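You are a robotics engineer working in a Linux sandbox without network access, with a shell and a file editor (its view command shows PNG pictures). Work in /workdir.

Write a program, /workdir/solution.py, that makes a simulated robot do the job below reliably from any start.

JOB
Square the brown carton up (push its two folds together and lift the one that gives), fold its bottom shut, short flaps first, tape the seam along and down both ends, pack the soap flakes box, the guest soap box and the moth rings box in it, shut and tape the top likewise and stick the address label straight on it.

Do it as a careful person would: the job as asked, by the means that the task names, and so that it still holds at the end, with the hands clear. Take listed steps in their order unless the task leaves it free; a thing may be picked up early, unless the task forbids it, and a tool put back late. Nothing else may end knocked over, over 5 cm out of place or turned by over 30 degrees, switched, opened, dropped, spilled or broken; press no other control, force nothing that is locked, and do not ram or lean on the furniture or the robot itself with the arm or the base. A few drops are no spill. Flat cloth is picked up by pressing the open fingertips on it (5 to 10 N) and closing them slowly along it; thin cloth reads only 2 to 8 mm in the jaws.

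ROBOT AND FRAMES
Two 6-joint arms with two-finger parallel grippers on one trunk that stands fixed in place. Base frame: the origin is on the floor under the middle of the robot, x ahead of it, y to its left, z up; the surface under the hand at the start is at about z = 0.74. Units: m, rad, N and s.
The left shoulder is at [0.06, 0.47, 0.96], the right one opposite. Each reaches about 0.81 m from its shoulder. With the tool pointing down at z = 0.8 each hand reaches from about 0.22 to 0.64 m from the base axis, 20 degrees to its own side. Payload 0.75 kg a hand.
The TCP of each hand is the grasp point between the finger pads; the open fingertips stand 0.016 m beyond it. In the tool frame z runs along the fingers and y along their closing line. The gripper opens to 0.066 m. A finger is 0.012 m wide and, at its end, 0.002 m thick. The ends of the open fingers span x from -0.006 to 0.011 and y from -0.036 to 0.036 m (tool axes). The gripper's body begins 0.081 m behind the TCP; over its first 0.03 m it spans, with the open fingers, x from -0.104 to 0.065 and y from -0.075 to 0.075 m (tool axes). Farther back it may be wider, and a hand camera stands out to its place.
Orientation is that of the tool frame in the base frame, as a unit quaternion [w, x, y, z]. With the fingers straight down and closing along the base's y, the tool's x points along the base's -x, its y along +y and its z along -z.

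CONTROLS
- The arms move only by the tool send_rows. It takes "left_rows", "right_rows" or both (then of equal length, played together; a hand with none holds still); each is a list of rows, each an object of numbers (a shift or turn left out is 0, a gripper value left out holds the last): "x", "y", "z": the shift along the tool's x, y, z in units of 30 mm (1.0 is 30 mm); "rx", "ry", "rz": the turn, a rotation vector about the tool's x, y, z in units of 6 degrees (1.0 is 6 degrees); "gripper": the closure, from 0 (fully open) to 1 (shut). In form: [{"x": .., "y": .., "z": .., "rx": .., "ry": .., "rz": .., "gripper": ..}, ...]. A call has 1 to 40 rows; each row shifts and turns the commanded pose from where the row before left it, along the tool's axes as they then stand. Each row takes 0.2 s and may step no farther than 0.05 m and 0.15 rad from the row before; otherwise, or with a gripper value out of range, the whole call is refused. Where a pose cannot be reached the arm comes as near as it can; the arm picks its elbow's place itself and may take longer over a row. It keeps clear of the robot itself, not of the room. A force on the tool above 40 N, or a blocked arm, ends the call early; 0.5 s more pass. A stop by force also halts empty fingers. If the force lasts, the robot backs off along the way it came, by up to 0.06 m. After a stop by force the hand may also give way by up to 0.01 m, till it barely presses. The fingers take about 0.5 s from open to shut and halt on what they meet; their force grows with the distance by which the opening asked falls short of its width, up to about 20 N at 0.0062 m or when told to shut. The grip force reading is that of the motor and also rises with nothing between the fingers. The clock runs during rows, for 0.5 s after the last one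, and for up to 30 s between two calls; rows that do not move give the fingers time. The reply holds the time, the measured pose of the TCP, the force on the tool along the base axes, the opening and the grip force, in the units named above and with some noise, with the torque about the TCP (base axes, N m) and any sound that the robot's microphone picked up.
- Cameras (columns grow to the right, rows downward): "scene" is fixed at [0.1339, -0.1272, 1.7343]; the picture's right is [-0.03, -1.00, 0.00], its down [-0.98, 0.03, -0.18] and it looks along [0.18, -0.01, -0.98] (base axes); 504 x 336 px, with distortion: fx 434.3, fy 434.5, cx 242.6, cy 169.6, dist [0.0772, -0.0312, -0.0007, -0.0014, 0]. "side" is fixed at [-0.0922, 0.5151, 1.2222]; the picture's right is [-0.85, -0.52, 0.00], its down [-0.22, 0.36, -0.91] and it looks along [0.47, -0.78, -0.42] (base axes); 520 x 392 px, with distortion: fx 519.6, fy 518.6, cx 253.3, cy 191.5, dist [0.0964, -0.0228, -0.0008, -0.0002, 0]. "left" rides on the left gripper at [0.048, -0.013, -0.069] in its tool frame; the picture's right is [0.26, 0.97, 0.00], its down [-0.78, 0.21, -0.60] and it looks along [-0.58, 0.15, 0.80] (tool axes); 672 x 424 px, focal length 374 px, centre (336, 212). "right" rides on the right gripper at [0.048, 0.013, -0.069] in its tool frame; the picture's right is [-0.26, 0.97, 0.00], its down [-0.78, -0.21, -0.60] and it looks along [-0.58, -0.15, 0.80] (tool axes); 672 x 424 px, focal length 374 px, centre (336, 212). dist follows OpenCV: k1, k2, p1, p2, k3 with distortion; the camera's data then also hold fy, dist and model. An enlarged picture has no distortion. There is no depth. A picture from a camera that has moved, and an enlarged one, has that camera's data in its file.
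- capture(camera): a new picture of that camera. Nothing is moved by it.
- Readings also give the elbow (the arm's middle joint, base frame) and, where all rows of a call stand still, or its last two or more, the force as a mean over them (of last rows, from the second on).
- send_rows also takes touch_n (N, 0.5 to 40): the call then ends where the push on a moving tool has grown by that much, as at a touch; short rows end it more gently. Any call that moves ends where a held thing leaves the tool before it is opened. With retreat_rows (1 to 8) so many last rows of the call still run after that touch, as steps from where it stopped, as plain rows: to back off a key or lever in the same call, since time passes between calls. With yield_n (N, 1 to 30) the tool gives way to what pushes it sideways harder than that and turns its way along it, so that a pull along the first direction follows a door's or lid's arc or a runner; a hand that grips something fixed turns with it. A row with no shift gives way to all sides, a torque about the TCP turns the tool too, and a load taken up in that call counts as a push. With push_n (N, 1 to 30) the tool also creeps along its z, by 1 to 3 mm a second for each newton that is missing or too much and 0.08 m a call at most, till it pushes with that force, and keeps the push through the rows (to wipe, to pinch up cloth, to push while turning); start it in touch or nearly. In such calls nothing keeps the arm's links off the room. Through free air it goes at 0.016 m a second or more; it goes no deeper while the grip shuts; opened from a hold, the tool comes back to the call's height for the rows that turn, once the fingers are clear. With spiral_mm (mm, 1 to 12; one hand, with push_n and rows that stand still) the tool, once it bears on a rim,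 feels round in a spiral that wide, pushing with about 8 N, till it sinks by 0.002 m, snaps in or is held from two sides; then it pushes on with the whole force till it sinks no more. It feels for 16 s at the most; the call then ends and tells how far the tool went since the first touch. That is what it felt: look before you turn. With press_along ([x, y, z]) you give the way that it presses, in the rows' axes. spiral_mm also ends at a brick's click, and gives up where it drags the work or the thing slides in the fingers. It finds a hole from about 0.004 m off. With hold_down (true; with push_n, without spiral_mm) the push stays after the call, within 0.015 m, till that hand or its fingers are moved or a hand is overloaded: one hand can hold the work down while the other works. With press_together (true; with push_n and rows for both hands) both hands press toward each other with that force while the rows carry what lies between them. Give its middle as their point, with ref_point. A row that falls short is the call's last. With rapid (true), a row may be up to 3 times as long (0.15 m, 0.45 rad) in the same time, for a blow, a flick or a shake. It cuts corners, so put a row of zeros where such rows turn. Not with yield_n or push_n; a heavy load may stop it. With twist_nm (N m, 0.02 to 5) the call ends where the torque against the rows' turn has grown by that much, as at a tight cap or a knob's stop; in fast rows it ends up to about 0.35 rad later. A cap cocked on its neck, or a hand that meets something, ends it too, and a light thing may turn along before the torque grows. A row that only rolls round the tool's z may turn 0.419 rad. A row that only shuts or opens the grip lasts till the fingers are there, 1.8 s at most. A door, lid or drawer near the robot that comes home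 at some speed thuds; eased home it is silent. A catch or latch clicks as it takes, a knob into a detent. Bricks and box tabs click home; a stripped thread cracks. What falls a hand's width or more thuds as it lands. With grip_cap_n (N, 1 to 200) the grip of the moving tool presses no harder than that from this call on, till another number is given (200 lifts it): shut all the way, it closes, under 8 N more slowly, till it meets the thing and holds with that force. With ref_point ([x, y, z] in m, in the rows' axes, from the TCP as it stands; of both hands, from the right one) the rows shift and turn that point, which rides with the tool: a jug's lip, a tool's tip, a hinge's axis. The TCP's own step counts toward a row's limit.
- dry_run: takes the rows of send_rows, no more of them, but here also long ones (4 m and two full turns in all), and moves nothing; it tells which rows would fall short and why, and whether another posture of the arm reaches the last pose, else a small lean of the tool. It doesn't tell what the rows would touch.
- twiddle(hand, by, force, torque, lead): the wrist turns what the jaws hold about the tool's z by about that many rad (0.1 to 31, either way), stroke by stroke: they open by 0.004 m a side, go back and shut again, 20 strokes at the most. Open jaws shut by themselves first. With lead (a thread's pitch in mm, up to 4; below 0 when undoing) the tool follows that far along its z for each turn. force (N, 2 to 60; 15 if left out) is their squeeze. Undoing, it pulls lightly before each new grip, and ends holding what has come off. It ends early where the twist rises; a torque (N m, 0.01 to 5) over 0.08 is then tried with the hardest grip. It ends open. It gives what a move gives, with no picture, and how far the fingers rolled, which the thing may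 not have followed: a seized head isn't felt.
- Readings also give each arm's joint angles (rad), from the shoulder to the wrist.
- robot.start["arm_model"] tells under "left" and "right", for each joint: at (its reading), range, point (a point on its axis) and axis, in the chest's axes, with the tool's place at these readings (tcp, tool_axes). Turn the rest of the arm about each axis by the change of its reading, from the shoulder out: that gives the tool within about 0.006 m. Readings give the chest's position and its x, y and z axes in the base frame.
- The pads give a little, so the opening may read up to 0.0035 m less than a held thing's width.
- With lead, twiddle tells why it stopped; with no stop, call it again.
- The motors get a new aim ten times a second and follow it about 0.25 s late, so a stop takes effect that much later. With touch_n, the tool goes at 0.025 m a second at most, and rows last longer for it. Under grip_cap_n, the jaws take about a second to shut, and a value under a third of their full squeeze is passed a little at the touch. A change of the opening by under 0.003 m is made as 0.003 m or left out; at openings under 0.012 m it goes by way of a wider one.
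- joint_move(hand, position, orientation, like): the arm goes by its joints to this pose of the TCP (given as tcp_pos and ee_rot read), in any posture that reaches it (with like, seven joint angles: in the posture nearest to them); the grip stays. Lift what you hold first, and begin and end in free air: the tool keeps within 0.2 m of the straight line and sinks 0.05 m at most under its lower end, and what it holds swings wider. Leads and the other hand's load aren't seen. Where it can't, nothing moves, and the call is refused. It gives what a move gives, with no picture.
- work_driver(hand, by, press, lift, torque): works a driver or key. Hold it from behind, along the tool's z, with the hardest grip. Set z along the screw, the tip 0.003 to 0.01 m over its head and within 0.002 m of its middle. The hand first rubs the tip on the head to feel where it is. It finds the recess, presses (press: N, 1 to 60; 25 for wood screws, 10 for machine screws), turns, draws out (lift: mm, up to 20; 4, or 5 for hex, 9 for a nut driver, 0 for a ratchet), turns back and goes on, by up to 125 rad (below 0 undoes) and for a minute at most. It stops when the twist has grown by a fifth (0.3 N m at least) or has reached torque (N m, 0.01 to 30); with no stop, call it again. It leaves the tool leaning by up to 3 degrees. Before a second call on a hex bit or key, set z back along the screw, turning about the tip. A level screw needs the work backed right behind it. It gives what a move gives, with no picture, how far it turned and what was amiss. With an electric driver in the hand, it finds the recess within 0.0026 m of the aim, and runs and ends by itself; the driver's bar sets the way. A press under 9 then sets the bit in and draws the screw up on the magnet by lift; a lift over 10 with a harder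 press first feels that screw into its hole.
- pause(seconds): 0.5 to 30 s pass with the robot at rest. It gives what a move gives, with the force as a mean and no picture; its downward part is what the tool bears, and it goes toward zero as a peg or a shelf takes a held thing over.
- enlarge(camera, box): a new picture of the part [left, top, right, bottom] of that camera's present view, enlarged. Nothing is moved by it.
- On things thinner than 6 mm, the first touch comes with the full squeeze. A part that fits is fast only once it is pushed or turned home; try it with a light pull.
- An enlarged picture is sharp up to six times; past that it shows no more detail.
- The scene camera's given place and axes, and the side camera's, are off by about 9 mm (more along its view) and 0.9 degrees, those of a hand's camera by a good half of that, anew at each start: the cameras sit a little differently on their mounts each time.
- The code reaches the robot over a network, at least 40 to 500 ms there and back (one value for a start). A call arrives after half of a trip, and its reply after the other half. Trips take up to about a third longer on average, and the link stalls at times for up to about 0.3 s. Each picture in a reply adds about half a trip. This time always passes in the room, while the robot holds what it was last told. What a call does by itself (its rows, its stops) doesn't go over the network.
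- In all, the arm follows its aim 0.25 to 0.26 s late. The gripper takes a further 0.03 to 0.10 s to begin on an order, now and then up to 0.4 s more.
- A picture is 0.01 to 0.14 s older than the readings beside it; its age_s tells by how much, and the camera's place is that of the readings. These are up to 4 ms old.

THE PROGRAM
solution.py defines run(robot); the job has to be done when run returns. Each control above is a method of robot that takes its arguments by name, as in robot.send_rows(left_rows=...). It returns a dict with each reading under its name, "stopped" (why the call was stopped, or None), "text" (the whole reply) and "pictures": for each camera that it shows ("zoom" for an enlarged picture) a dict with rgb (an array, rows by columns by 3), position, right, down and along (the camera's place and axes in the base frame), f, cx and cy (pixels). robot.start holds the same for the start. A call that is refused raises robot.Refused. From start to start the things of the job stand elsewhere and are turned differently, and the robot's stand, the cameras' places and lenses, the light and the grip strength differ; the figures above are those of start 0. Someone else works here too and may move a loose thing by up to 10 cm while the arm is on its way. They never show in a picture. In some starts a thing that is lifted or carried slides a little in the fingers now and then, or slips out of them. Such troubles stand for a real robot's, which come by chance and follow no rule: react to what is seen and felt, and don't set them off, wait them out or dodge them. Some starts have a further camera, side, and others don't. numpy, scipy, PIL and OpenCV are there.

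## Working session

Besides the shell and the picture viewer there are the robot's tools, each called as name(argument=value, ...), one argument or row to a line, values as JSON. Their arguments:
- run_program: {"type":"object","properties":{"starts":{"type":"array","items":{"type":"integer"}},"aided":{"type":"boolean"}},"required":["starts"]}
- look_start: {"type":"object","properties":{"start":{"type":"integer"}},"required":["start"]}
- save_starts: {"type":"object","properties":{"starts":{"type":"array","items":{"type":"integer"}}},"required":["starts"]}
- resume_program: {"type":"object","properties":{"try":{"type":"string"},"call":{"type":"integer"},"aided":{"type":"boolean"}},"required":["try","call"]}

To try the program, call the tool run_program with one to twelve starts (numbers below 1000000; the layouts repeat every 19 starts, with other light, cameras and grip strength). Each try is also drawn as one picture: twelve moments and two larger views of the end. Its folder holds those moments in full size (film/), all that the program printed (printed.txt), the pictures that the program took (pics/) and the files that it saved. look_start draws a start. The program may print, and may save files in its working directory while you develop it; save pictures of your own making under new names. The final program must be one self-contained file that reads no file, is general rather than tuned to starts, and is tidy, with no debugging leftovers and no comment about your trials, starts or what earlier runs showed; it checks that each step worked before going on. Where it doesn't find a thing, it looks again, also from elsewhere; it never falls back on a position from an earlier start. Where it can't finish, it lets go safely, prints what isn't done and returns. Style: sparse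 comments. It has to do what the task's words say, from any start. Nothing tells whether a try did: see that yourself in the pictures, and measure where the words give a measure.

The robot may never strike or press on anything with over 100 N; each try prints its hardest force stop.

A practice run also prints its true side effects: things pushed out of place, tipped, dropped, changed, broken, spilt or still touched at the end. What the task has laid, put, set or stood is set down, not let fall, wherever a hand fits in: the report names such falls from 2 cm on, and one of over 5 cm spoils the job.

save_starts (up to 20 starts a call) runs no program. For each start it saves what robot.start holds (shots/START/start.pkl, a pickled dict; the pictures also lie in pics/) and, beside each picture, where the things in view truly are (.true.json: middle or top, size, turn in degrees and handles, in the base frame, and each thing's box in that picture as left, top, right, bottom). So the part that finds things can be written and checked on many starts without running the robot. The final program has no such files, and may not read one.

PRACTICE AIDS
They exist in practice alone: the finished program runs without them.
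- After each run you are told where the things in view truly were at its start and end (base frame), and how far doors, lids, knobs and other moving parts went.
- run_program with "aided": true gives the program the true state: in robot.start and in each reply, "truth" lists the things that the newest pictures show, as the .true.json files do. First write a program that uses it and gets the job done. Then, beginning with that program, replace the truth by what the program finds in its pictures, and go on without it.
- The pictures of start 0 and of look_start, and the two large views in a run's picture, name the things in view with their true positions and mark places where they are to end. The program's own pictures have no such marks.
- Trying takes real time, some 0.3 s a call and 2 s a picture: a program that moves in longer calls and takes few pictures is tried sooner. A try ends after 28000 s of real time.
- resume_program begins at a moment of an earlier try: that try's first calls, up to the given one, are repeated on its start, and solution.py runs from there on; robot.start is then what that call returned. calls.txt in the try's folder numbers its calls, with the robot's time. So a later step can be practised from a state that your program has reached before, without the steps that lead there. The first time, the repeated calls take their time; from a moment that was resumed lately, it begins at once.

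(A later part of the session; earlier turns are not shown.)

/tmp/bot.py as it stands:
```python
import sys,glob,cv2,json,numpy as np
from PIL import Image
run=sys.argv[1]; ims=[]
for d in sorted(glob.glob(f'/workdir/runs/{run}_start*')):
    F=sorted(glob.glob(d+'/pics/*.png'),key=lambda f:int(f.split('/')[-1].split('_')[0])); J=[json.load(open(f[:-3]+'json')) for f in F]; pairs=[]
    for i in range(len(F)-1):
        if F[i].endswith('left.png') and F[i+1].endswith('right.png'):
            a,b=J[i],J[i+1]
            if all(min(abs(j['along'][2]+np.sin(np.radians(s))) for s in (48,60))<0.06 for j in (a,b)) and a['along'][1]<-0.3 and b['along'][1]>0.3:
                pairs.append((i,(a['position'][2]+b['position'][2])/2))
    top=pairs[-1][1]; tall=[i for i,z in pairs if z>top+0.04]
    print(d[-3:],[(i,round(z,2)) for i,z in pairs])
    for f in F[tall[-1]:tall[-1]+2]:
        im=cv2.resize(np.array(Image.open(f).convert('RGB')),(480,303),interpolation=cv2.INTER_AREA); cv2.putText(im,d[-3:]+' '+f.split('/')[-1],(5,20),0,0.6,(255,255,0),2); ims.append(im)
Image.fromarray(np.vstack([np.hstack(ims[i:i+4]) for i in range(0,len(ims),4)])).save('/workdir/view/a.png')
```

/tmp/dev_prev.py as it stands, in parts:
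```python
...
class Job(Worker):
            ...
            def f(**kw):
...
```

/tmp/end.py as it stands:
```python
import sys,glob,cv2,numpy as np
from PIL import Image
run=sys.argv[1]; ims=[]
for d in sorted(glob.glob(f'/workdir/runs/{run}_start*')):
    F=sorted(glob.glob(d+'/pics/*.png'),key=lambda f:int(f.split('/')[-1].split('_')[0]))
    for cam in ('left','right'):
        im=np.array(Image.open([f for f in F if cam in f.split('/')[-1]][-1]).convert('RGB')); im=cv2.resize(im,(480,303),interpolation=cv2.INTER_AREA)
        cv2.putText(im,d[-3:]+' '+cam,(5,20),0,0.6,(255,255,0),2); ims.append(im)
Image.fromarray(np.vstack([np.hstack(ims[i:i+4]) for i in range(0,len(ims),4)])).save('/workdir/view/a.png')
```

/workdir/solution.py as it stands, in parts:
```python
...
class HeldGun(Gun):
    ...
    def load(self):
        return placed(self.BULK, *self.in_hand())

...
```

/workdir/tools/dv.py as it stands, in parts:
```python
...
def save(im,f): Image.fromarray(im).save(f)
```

View /workdir/view/a.png

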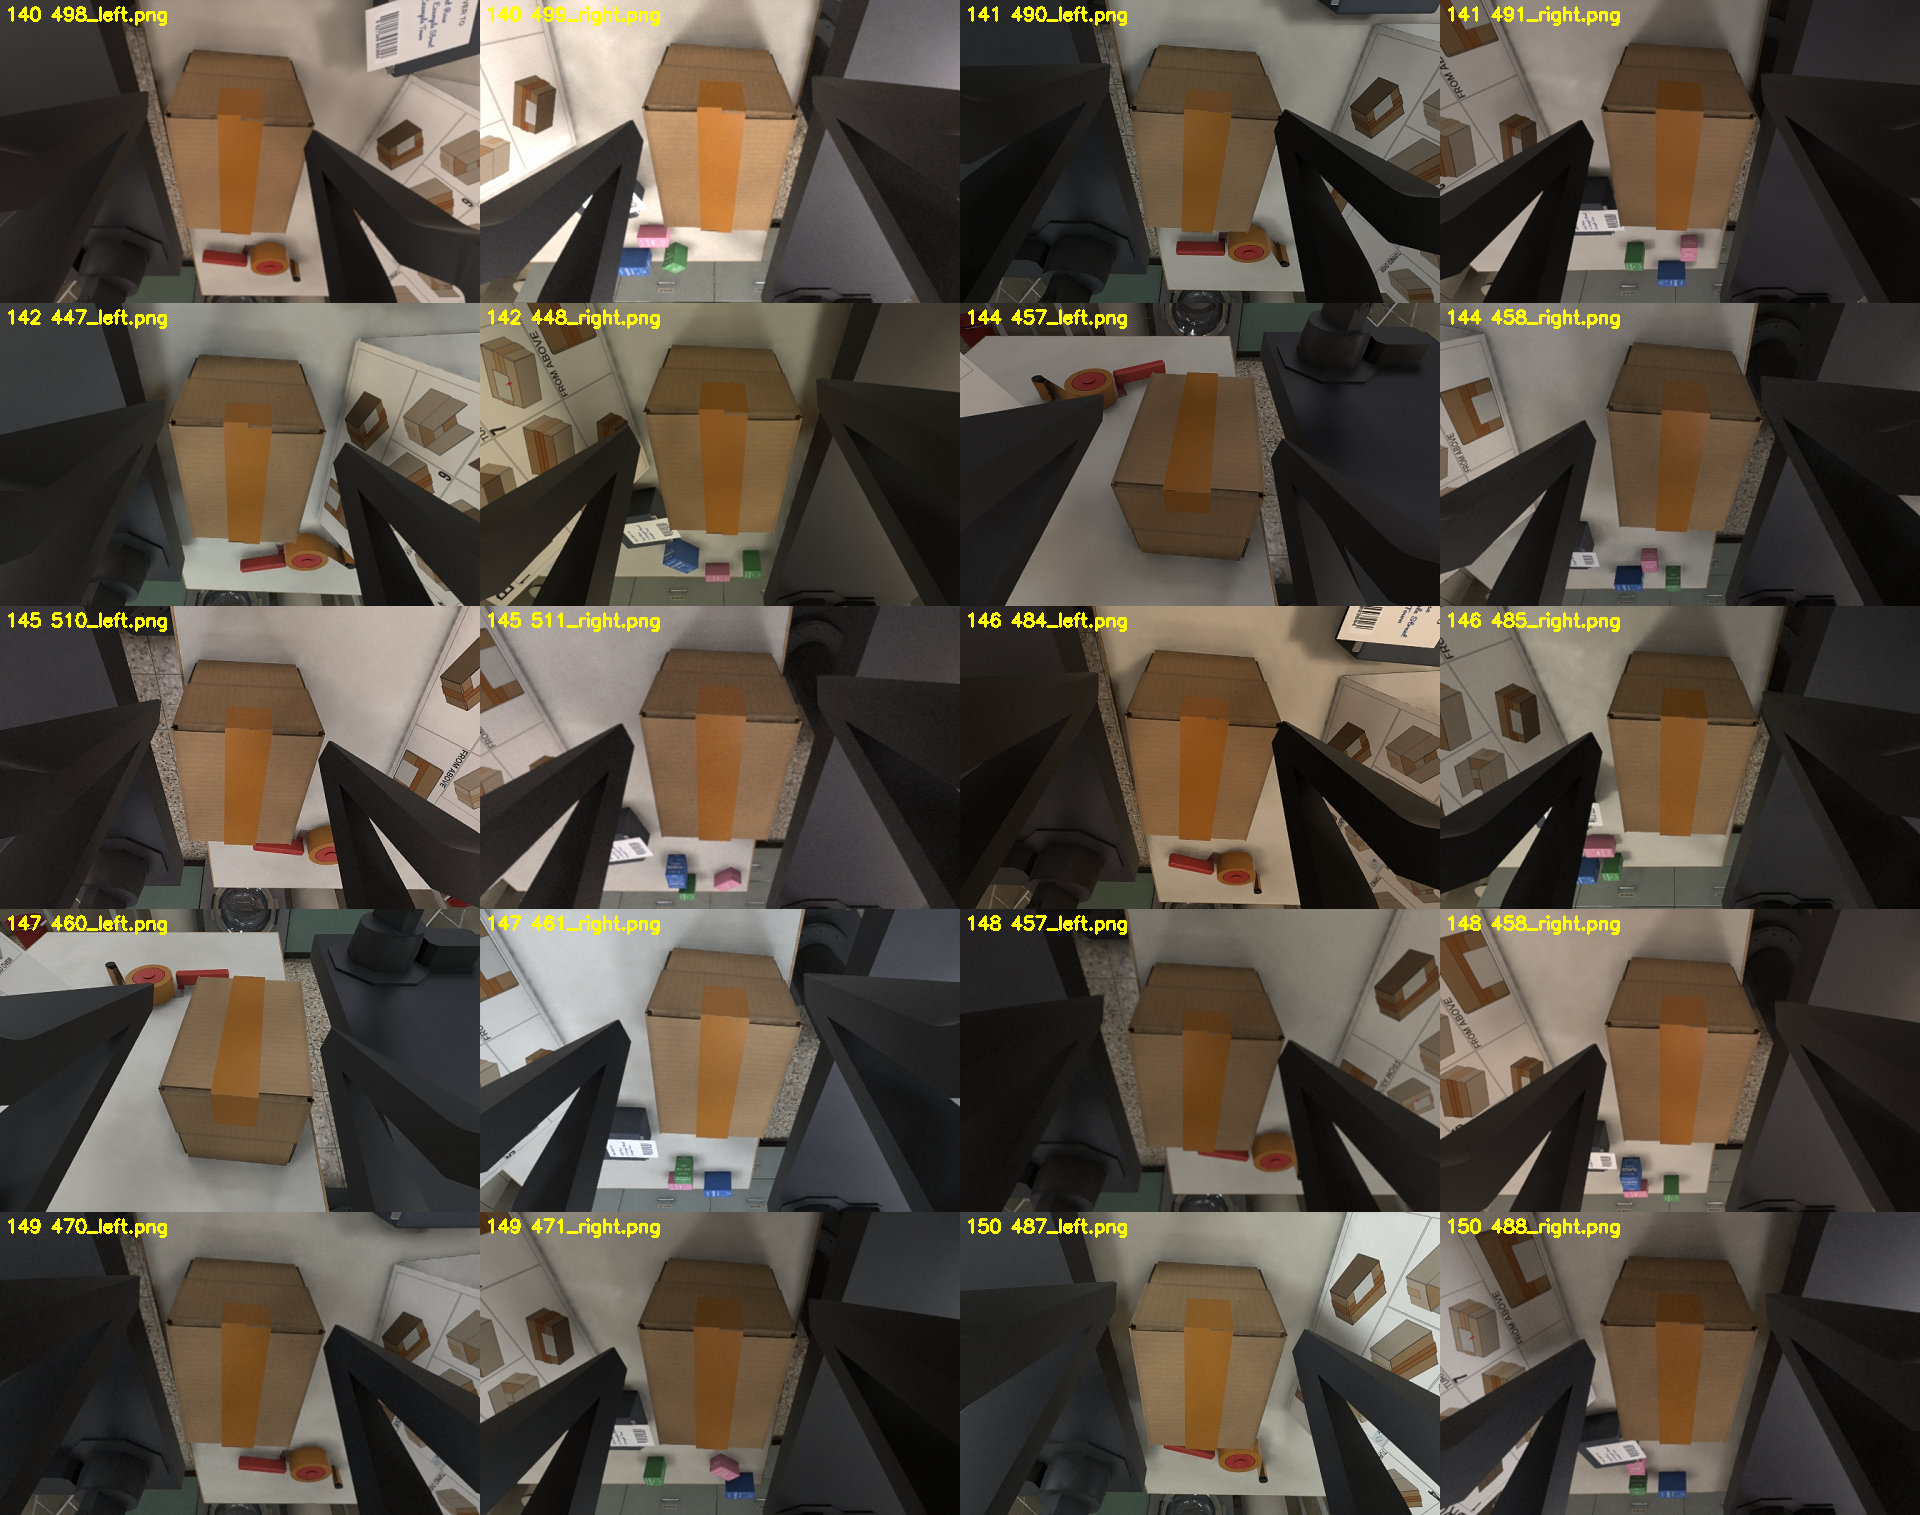

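```bash
cd /workdir && grep -nE '^\s*#|print\(|open\(|import ' solution.py | cut -c1-170; cat > /tmp/slip.py <<'E'
import sys,glob,cv2,json,numpy as np,re
from PIL import Image
ims=[]
for run in sys.argv[1:]:
    d=f'/workdir/runs/{run}'; C=[l.split() for l in open(d+'/calls.txt')]
    F=sorted(glob.glob(d+'/pics/*.png'),key=lambda f:int(f.split('/')[-1].split('_')[0])); J=[json.load(open(f[:-3]+'json')) for f in F]
    s=''.join(f.split('_')[-1][0] for f in F); print(run,len(F)); print(s[45:])
E
python /tmp/slip.py 122_start141 122_start150 122_start142 | cut -c1-300
```

```text
2:import collections
3:import functools
4:import itertools
5:import math
6:import re
8:import cv2
9:import numpy as np
10:from scipy.spatial.transform import Rotation
20:# ---------------------------------------------------------------- geometry
21:# Angles are in degrees, except for joints and rotation vectors. A pose is (position, axes).
104:# A solid is a 5 x 3 array: centre, three axes, half sizes. Sets of them are stacked.
183:# ---------------------------------------------------------------- the robot's shape and kinematics
290:# ---------------------------------------------------------------- moving the arms
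322:            # A stop resets the commanded poses of both hands.
570:# ---------------------------------------------------------------- cameras and their calibration
803:# ---------------------------------------------------------------- models of the things
805:# A colour is a hue relative to the table's, the range of its strength, and the range of its brightness.
1036:# ---------------------------------------------------------------- fitting models to pictures
1214:# ---------------------------------------------------------------- strokes: what one hand does in a step
1305:# Arms that press toward each other yield forward.
1500:# Where a box goes in the carton, how the hand tilts, and how far off the middle it grips.
1637:    # Pressing on the wall bends the arm toward the robot, so the roller is aimed beyond the seam.
1681:# ---------------------------------------------------------------- choosing variants and places
1869:# ---------------------------------------------------------------- finding things
1968:# ---------------------------------------------------------------- looking and moving on purpose
2168:# ---------------------------------------------------------------- the job
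2189:                print(f'Try {self.tries + 1} of {TRIES}: {trouble}.')
2222:                print(trouble)
2492:            # The gun seldom slides, and only outward.
2523:        # If it lies where the leaflet stood, it has pushed that back.
2569:        # The less the carton holds the roller back, the deeper it has to press.
2711:            print(f'Could not {what}: {error}.\nNot done: ' + '; '.join(name for name, *_ in steps[done:]))
2713:    print('The carton is packed, taped and labelled.')
122_start141 278
lzlzzzrzzzzzlrzlrzlrzlzrzrzlrzlrzlrzlrzrzrzrzlrzlrzrzlrzlrzzlrzrzrzrzrzlrzlzlzlrzlrzlzlrzlrzrzlrzlrzzlrzlrzlrzlrzlrzlzlzzzlzlzzzlzlzzzrzzzlrzlzlzlrzrzlrzlrzrzlrzlrzrzlrzlrzzlrzrzrzrzrzlrzlrzlrzlrzlrzlzlrzlrzrzlrzrzlrzlrzlrzrzlrzlrzlr
122_start150 251
lzzzrzzzzzlrzlrzlrzlzlzlzlzlrzlrzlrzlrzlrzlrzrzlrzlrzrzlrzlrzzlrzrzrzrzrzlrzlzlzlzlrzlzlrzlrzrzlrzlrzrzlrzlrzlrzlrzlrzlzlzzzlzlzzzlzlzzlrzlrzrzlrzlrzzlrzzzrzrzlrzlzlzlzlrzlzlrzlrzrzlrzlrzlrzlrzlrzrzlrzlrzlr
122_start142 241
lzlzlzlzlzlrzlrzlrzlrzlrzlrzrzlrzlrzrzlrzlrzzlrzlrzlrzrzrzrzlrzlrzlrzlrzlzlrzlrzrzlrzlrzlzlrzlrzlrzlrzlrzlzlzzzlzlzzzlzlzzlrzlrzrzlrzlrzzlrzzzrzrzlrzlrzlrzlrzlrzlzlrzlrzlrzlrzrzlrzlrzlrzrzlrzlrzlr
```

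```bash
cd /workdir && cat > /tmp/slip.py <<'E'
import sys,glob,cv2,json,numpy as np,re
from PIL import Image
ims=[]
for run,idx in (('122_start141',(172,173,174,175,176,177,178,179)),('122_start150',(42,43,44,45,46,47,48,49))):
    d=f'/workdir/runs/{run}'
    F=sorted(glob.glob(d+'/pics/*.png'),key=lambda f:int(f.split('/')[-1].split('_')[0]))
    for i in idx:
        im=cv2.resize(np.array(Image.open(F[i]).convert('RGB')),(400,260),interpolation=cv2.INTER_AREA); cv2.putText(im,run[-3:]+' '+F[i].split('/')[-1],(5,20),0,0.55,(255,255,0),2); ims.append(im)
Image.fromarray(np.vstack([np.hstack(ims[i:i+4]) for i in range(0,len(ims),4)])).save('/workdir/view/a.png')
E
python /tmp/slip.py
```

```text
(no output)
```

View /workdir/view/a.png

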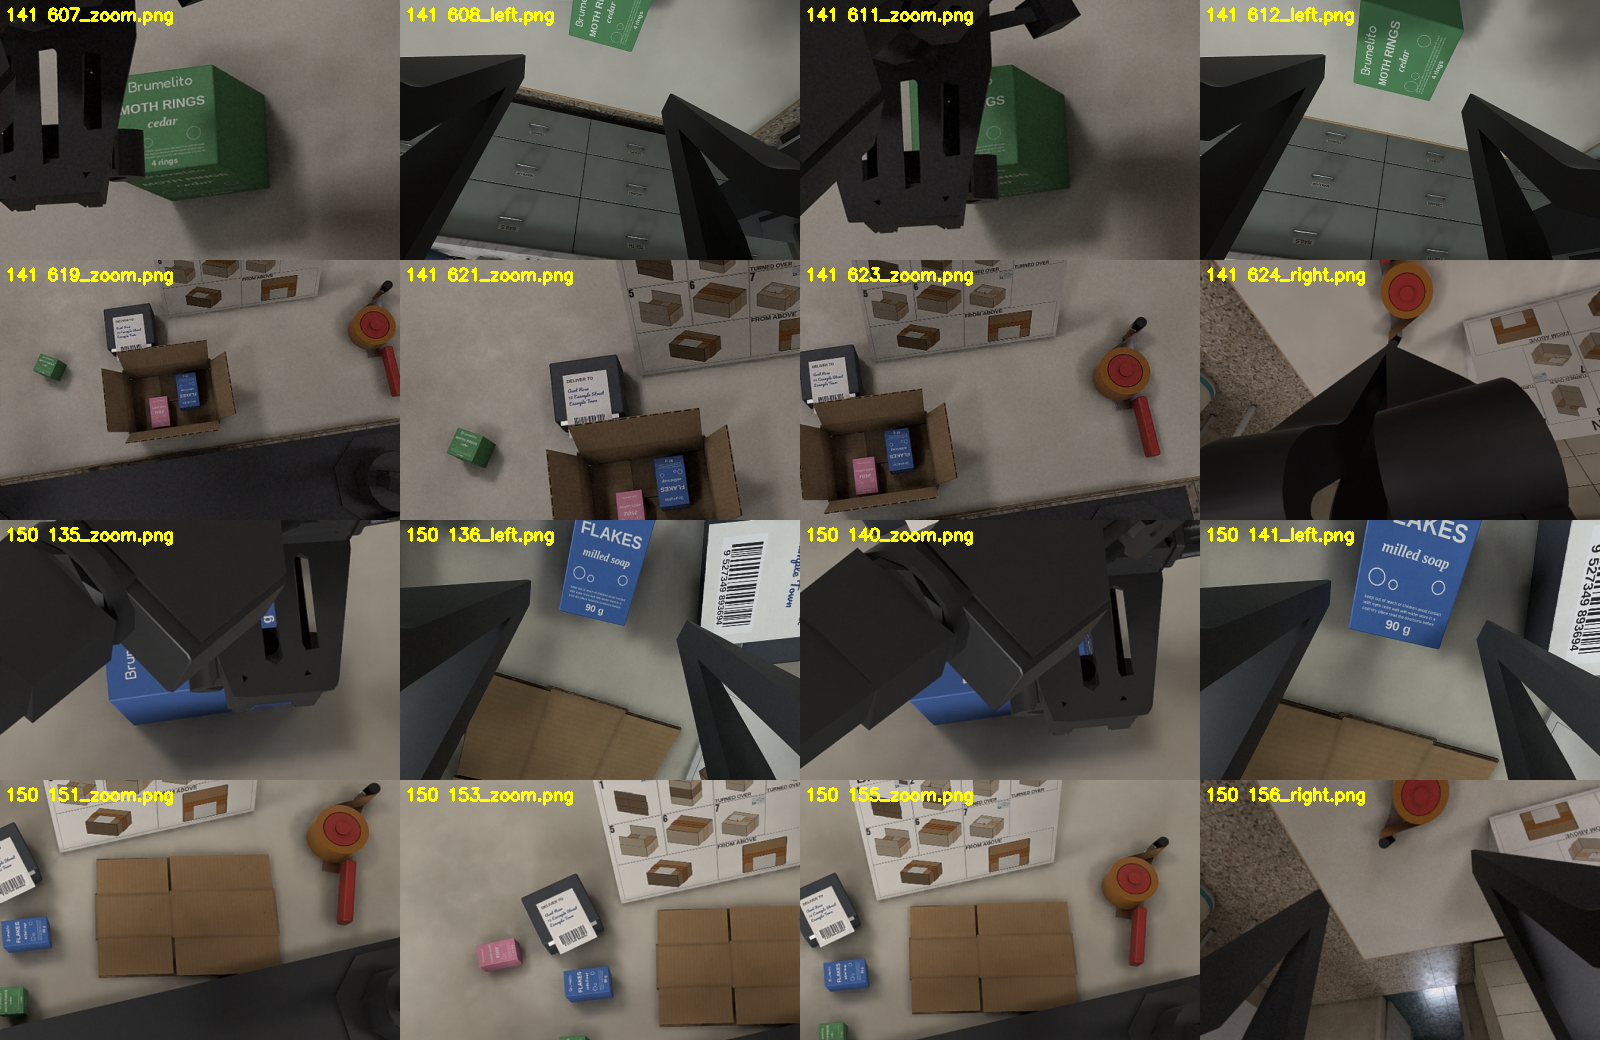

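```bash
cd /workdir && cmp solution.py keep/final_122.py && echo same
```

```text
same
```

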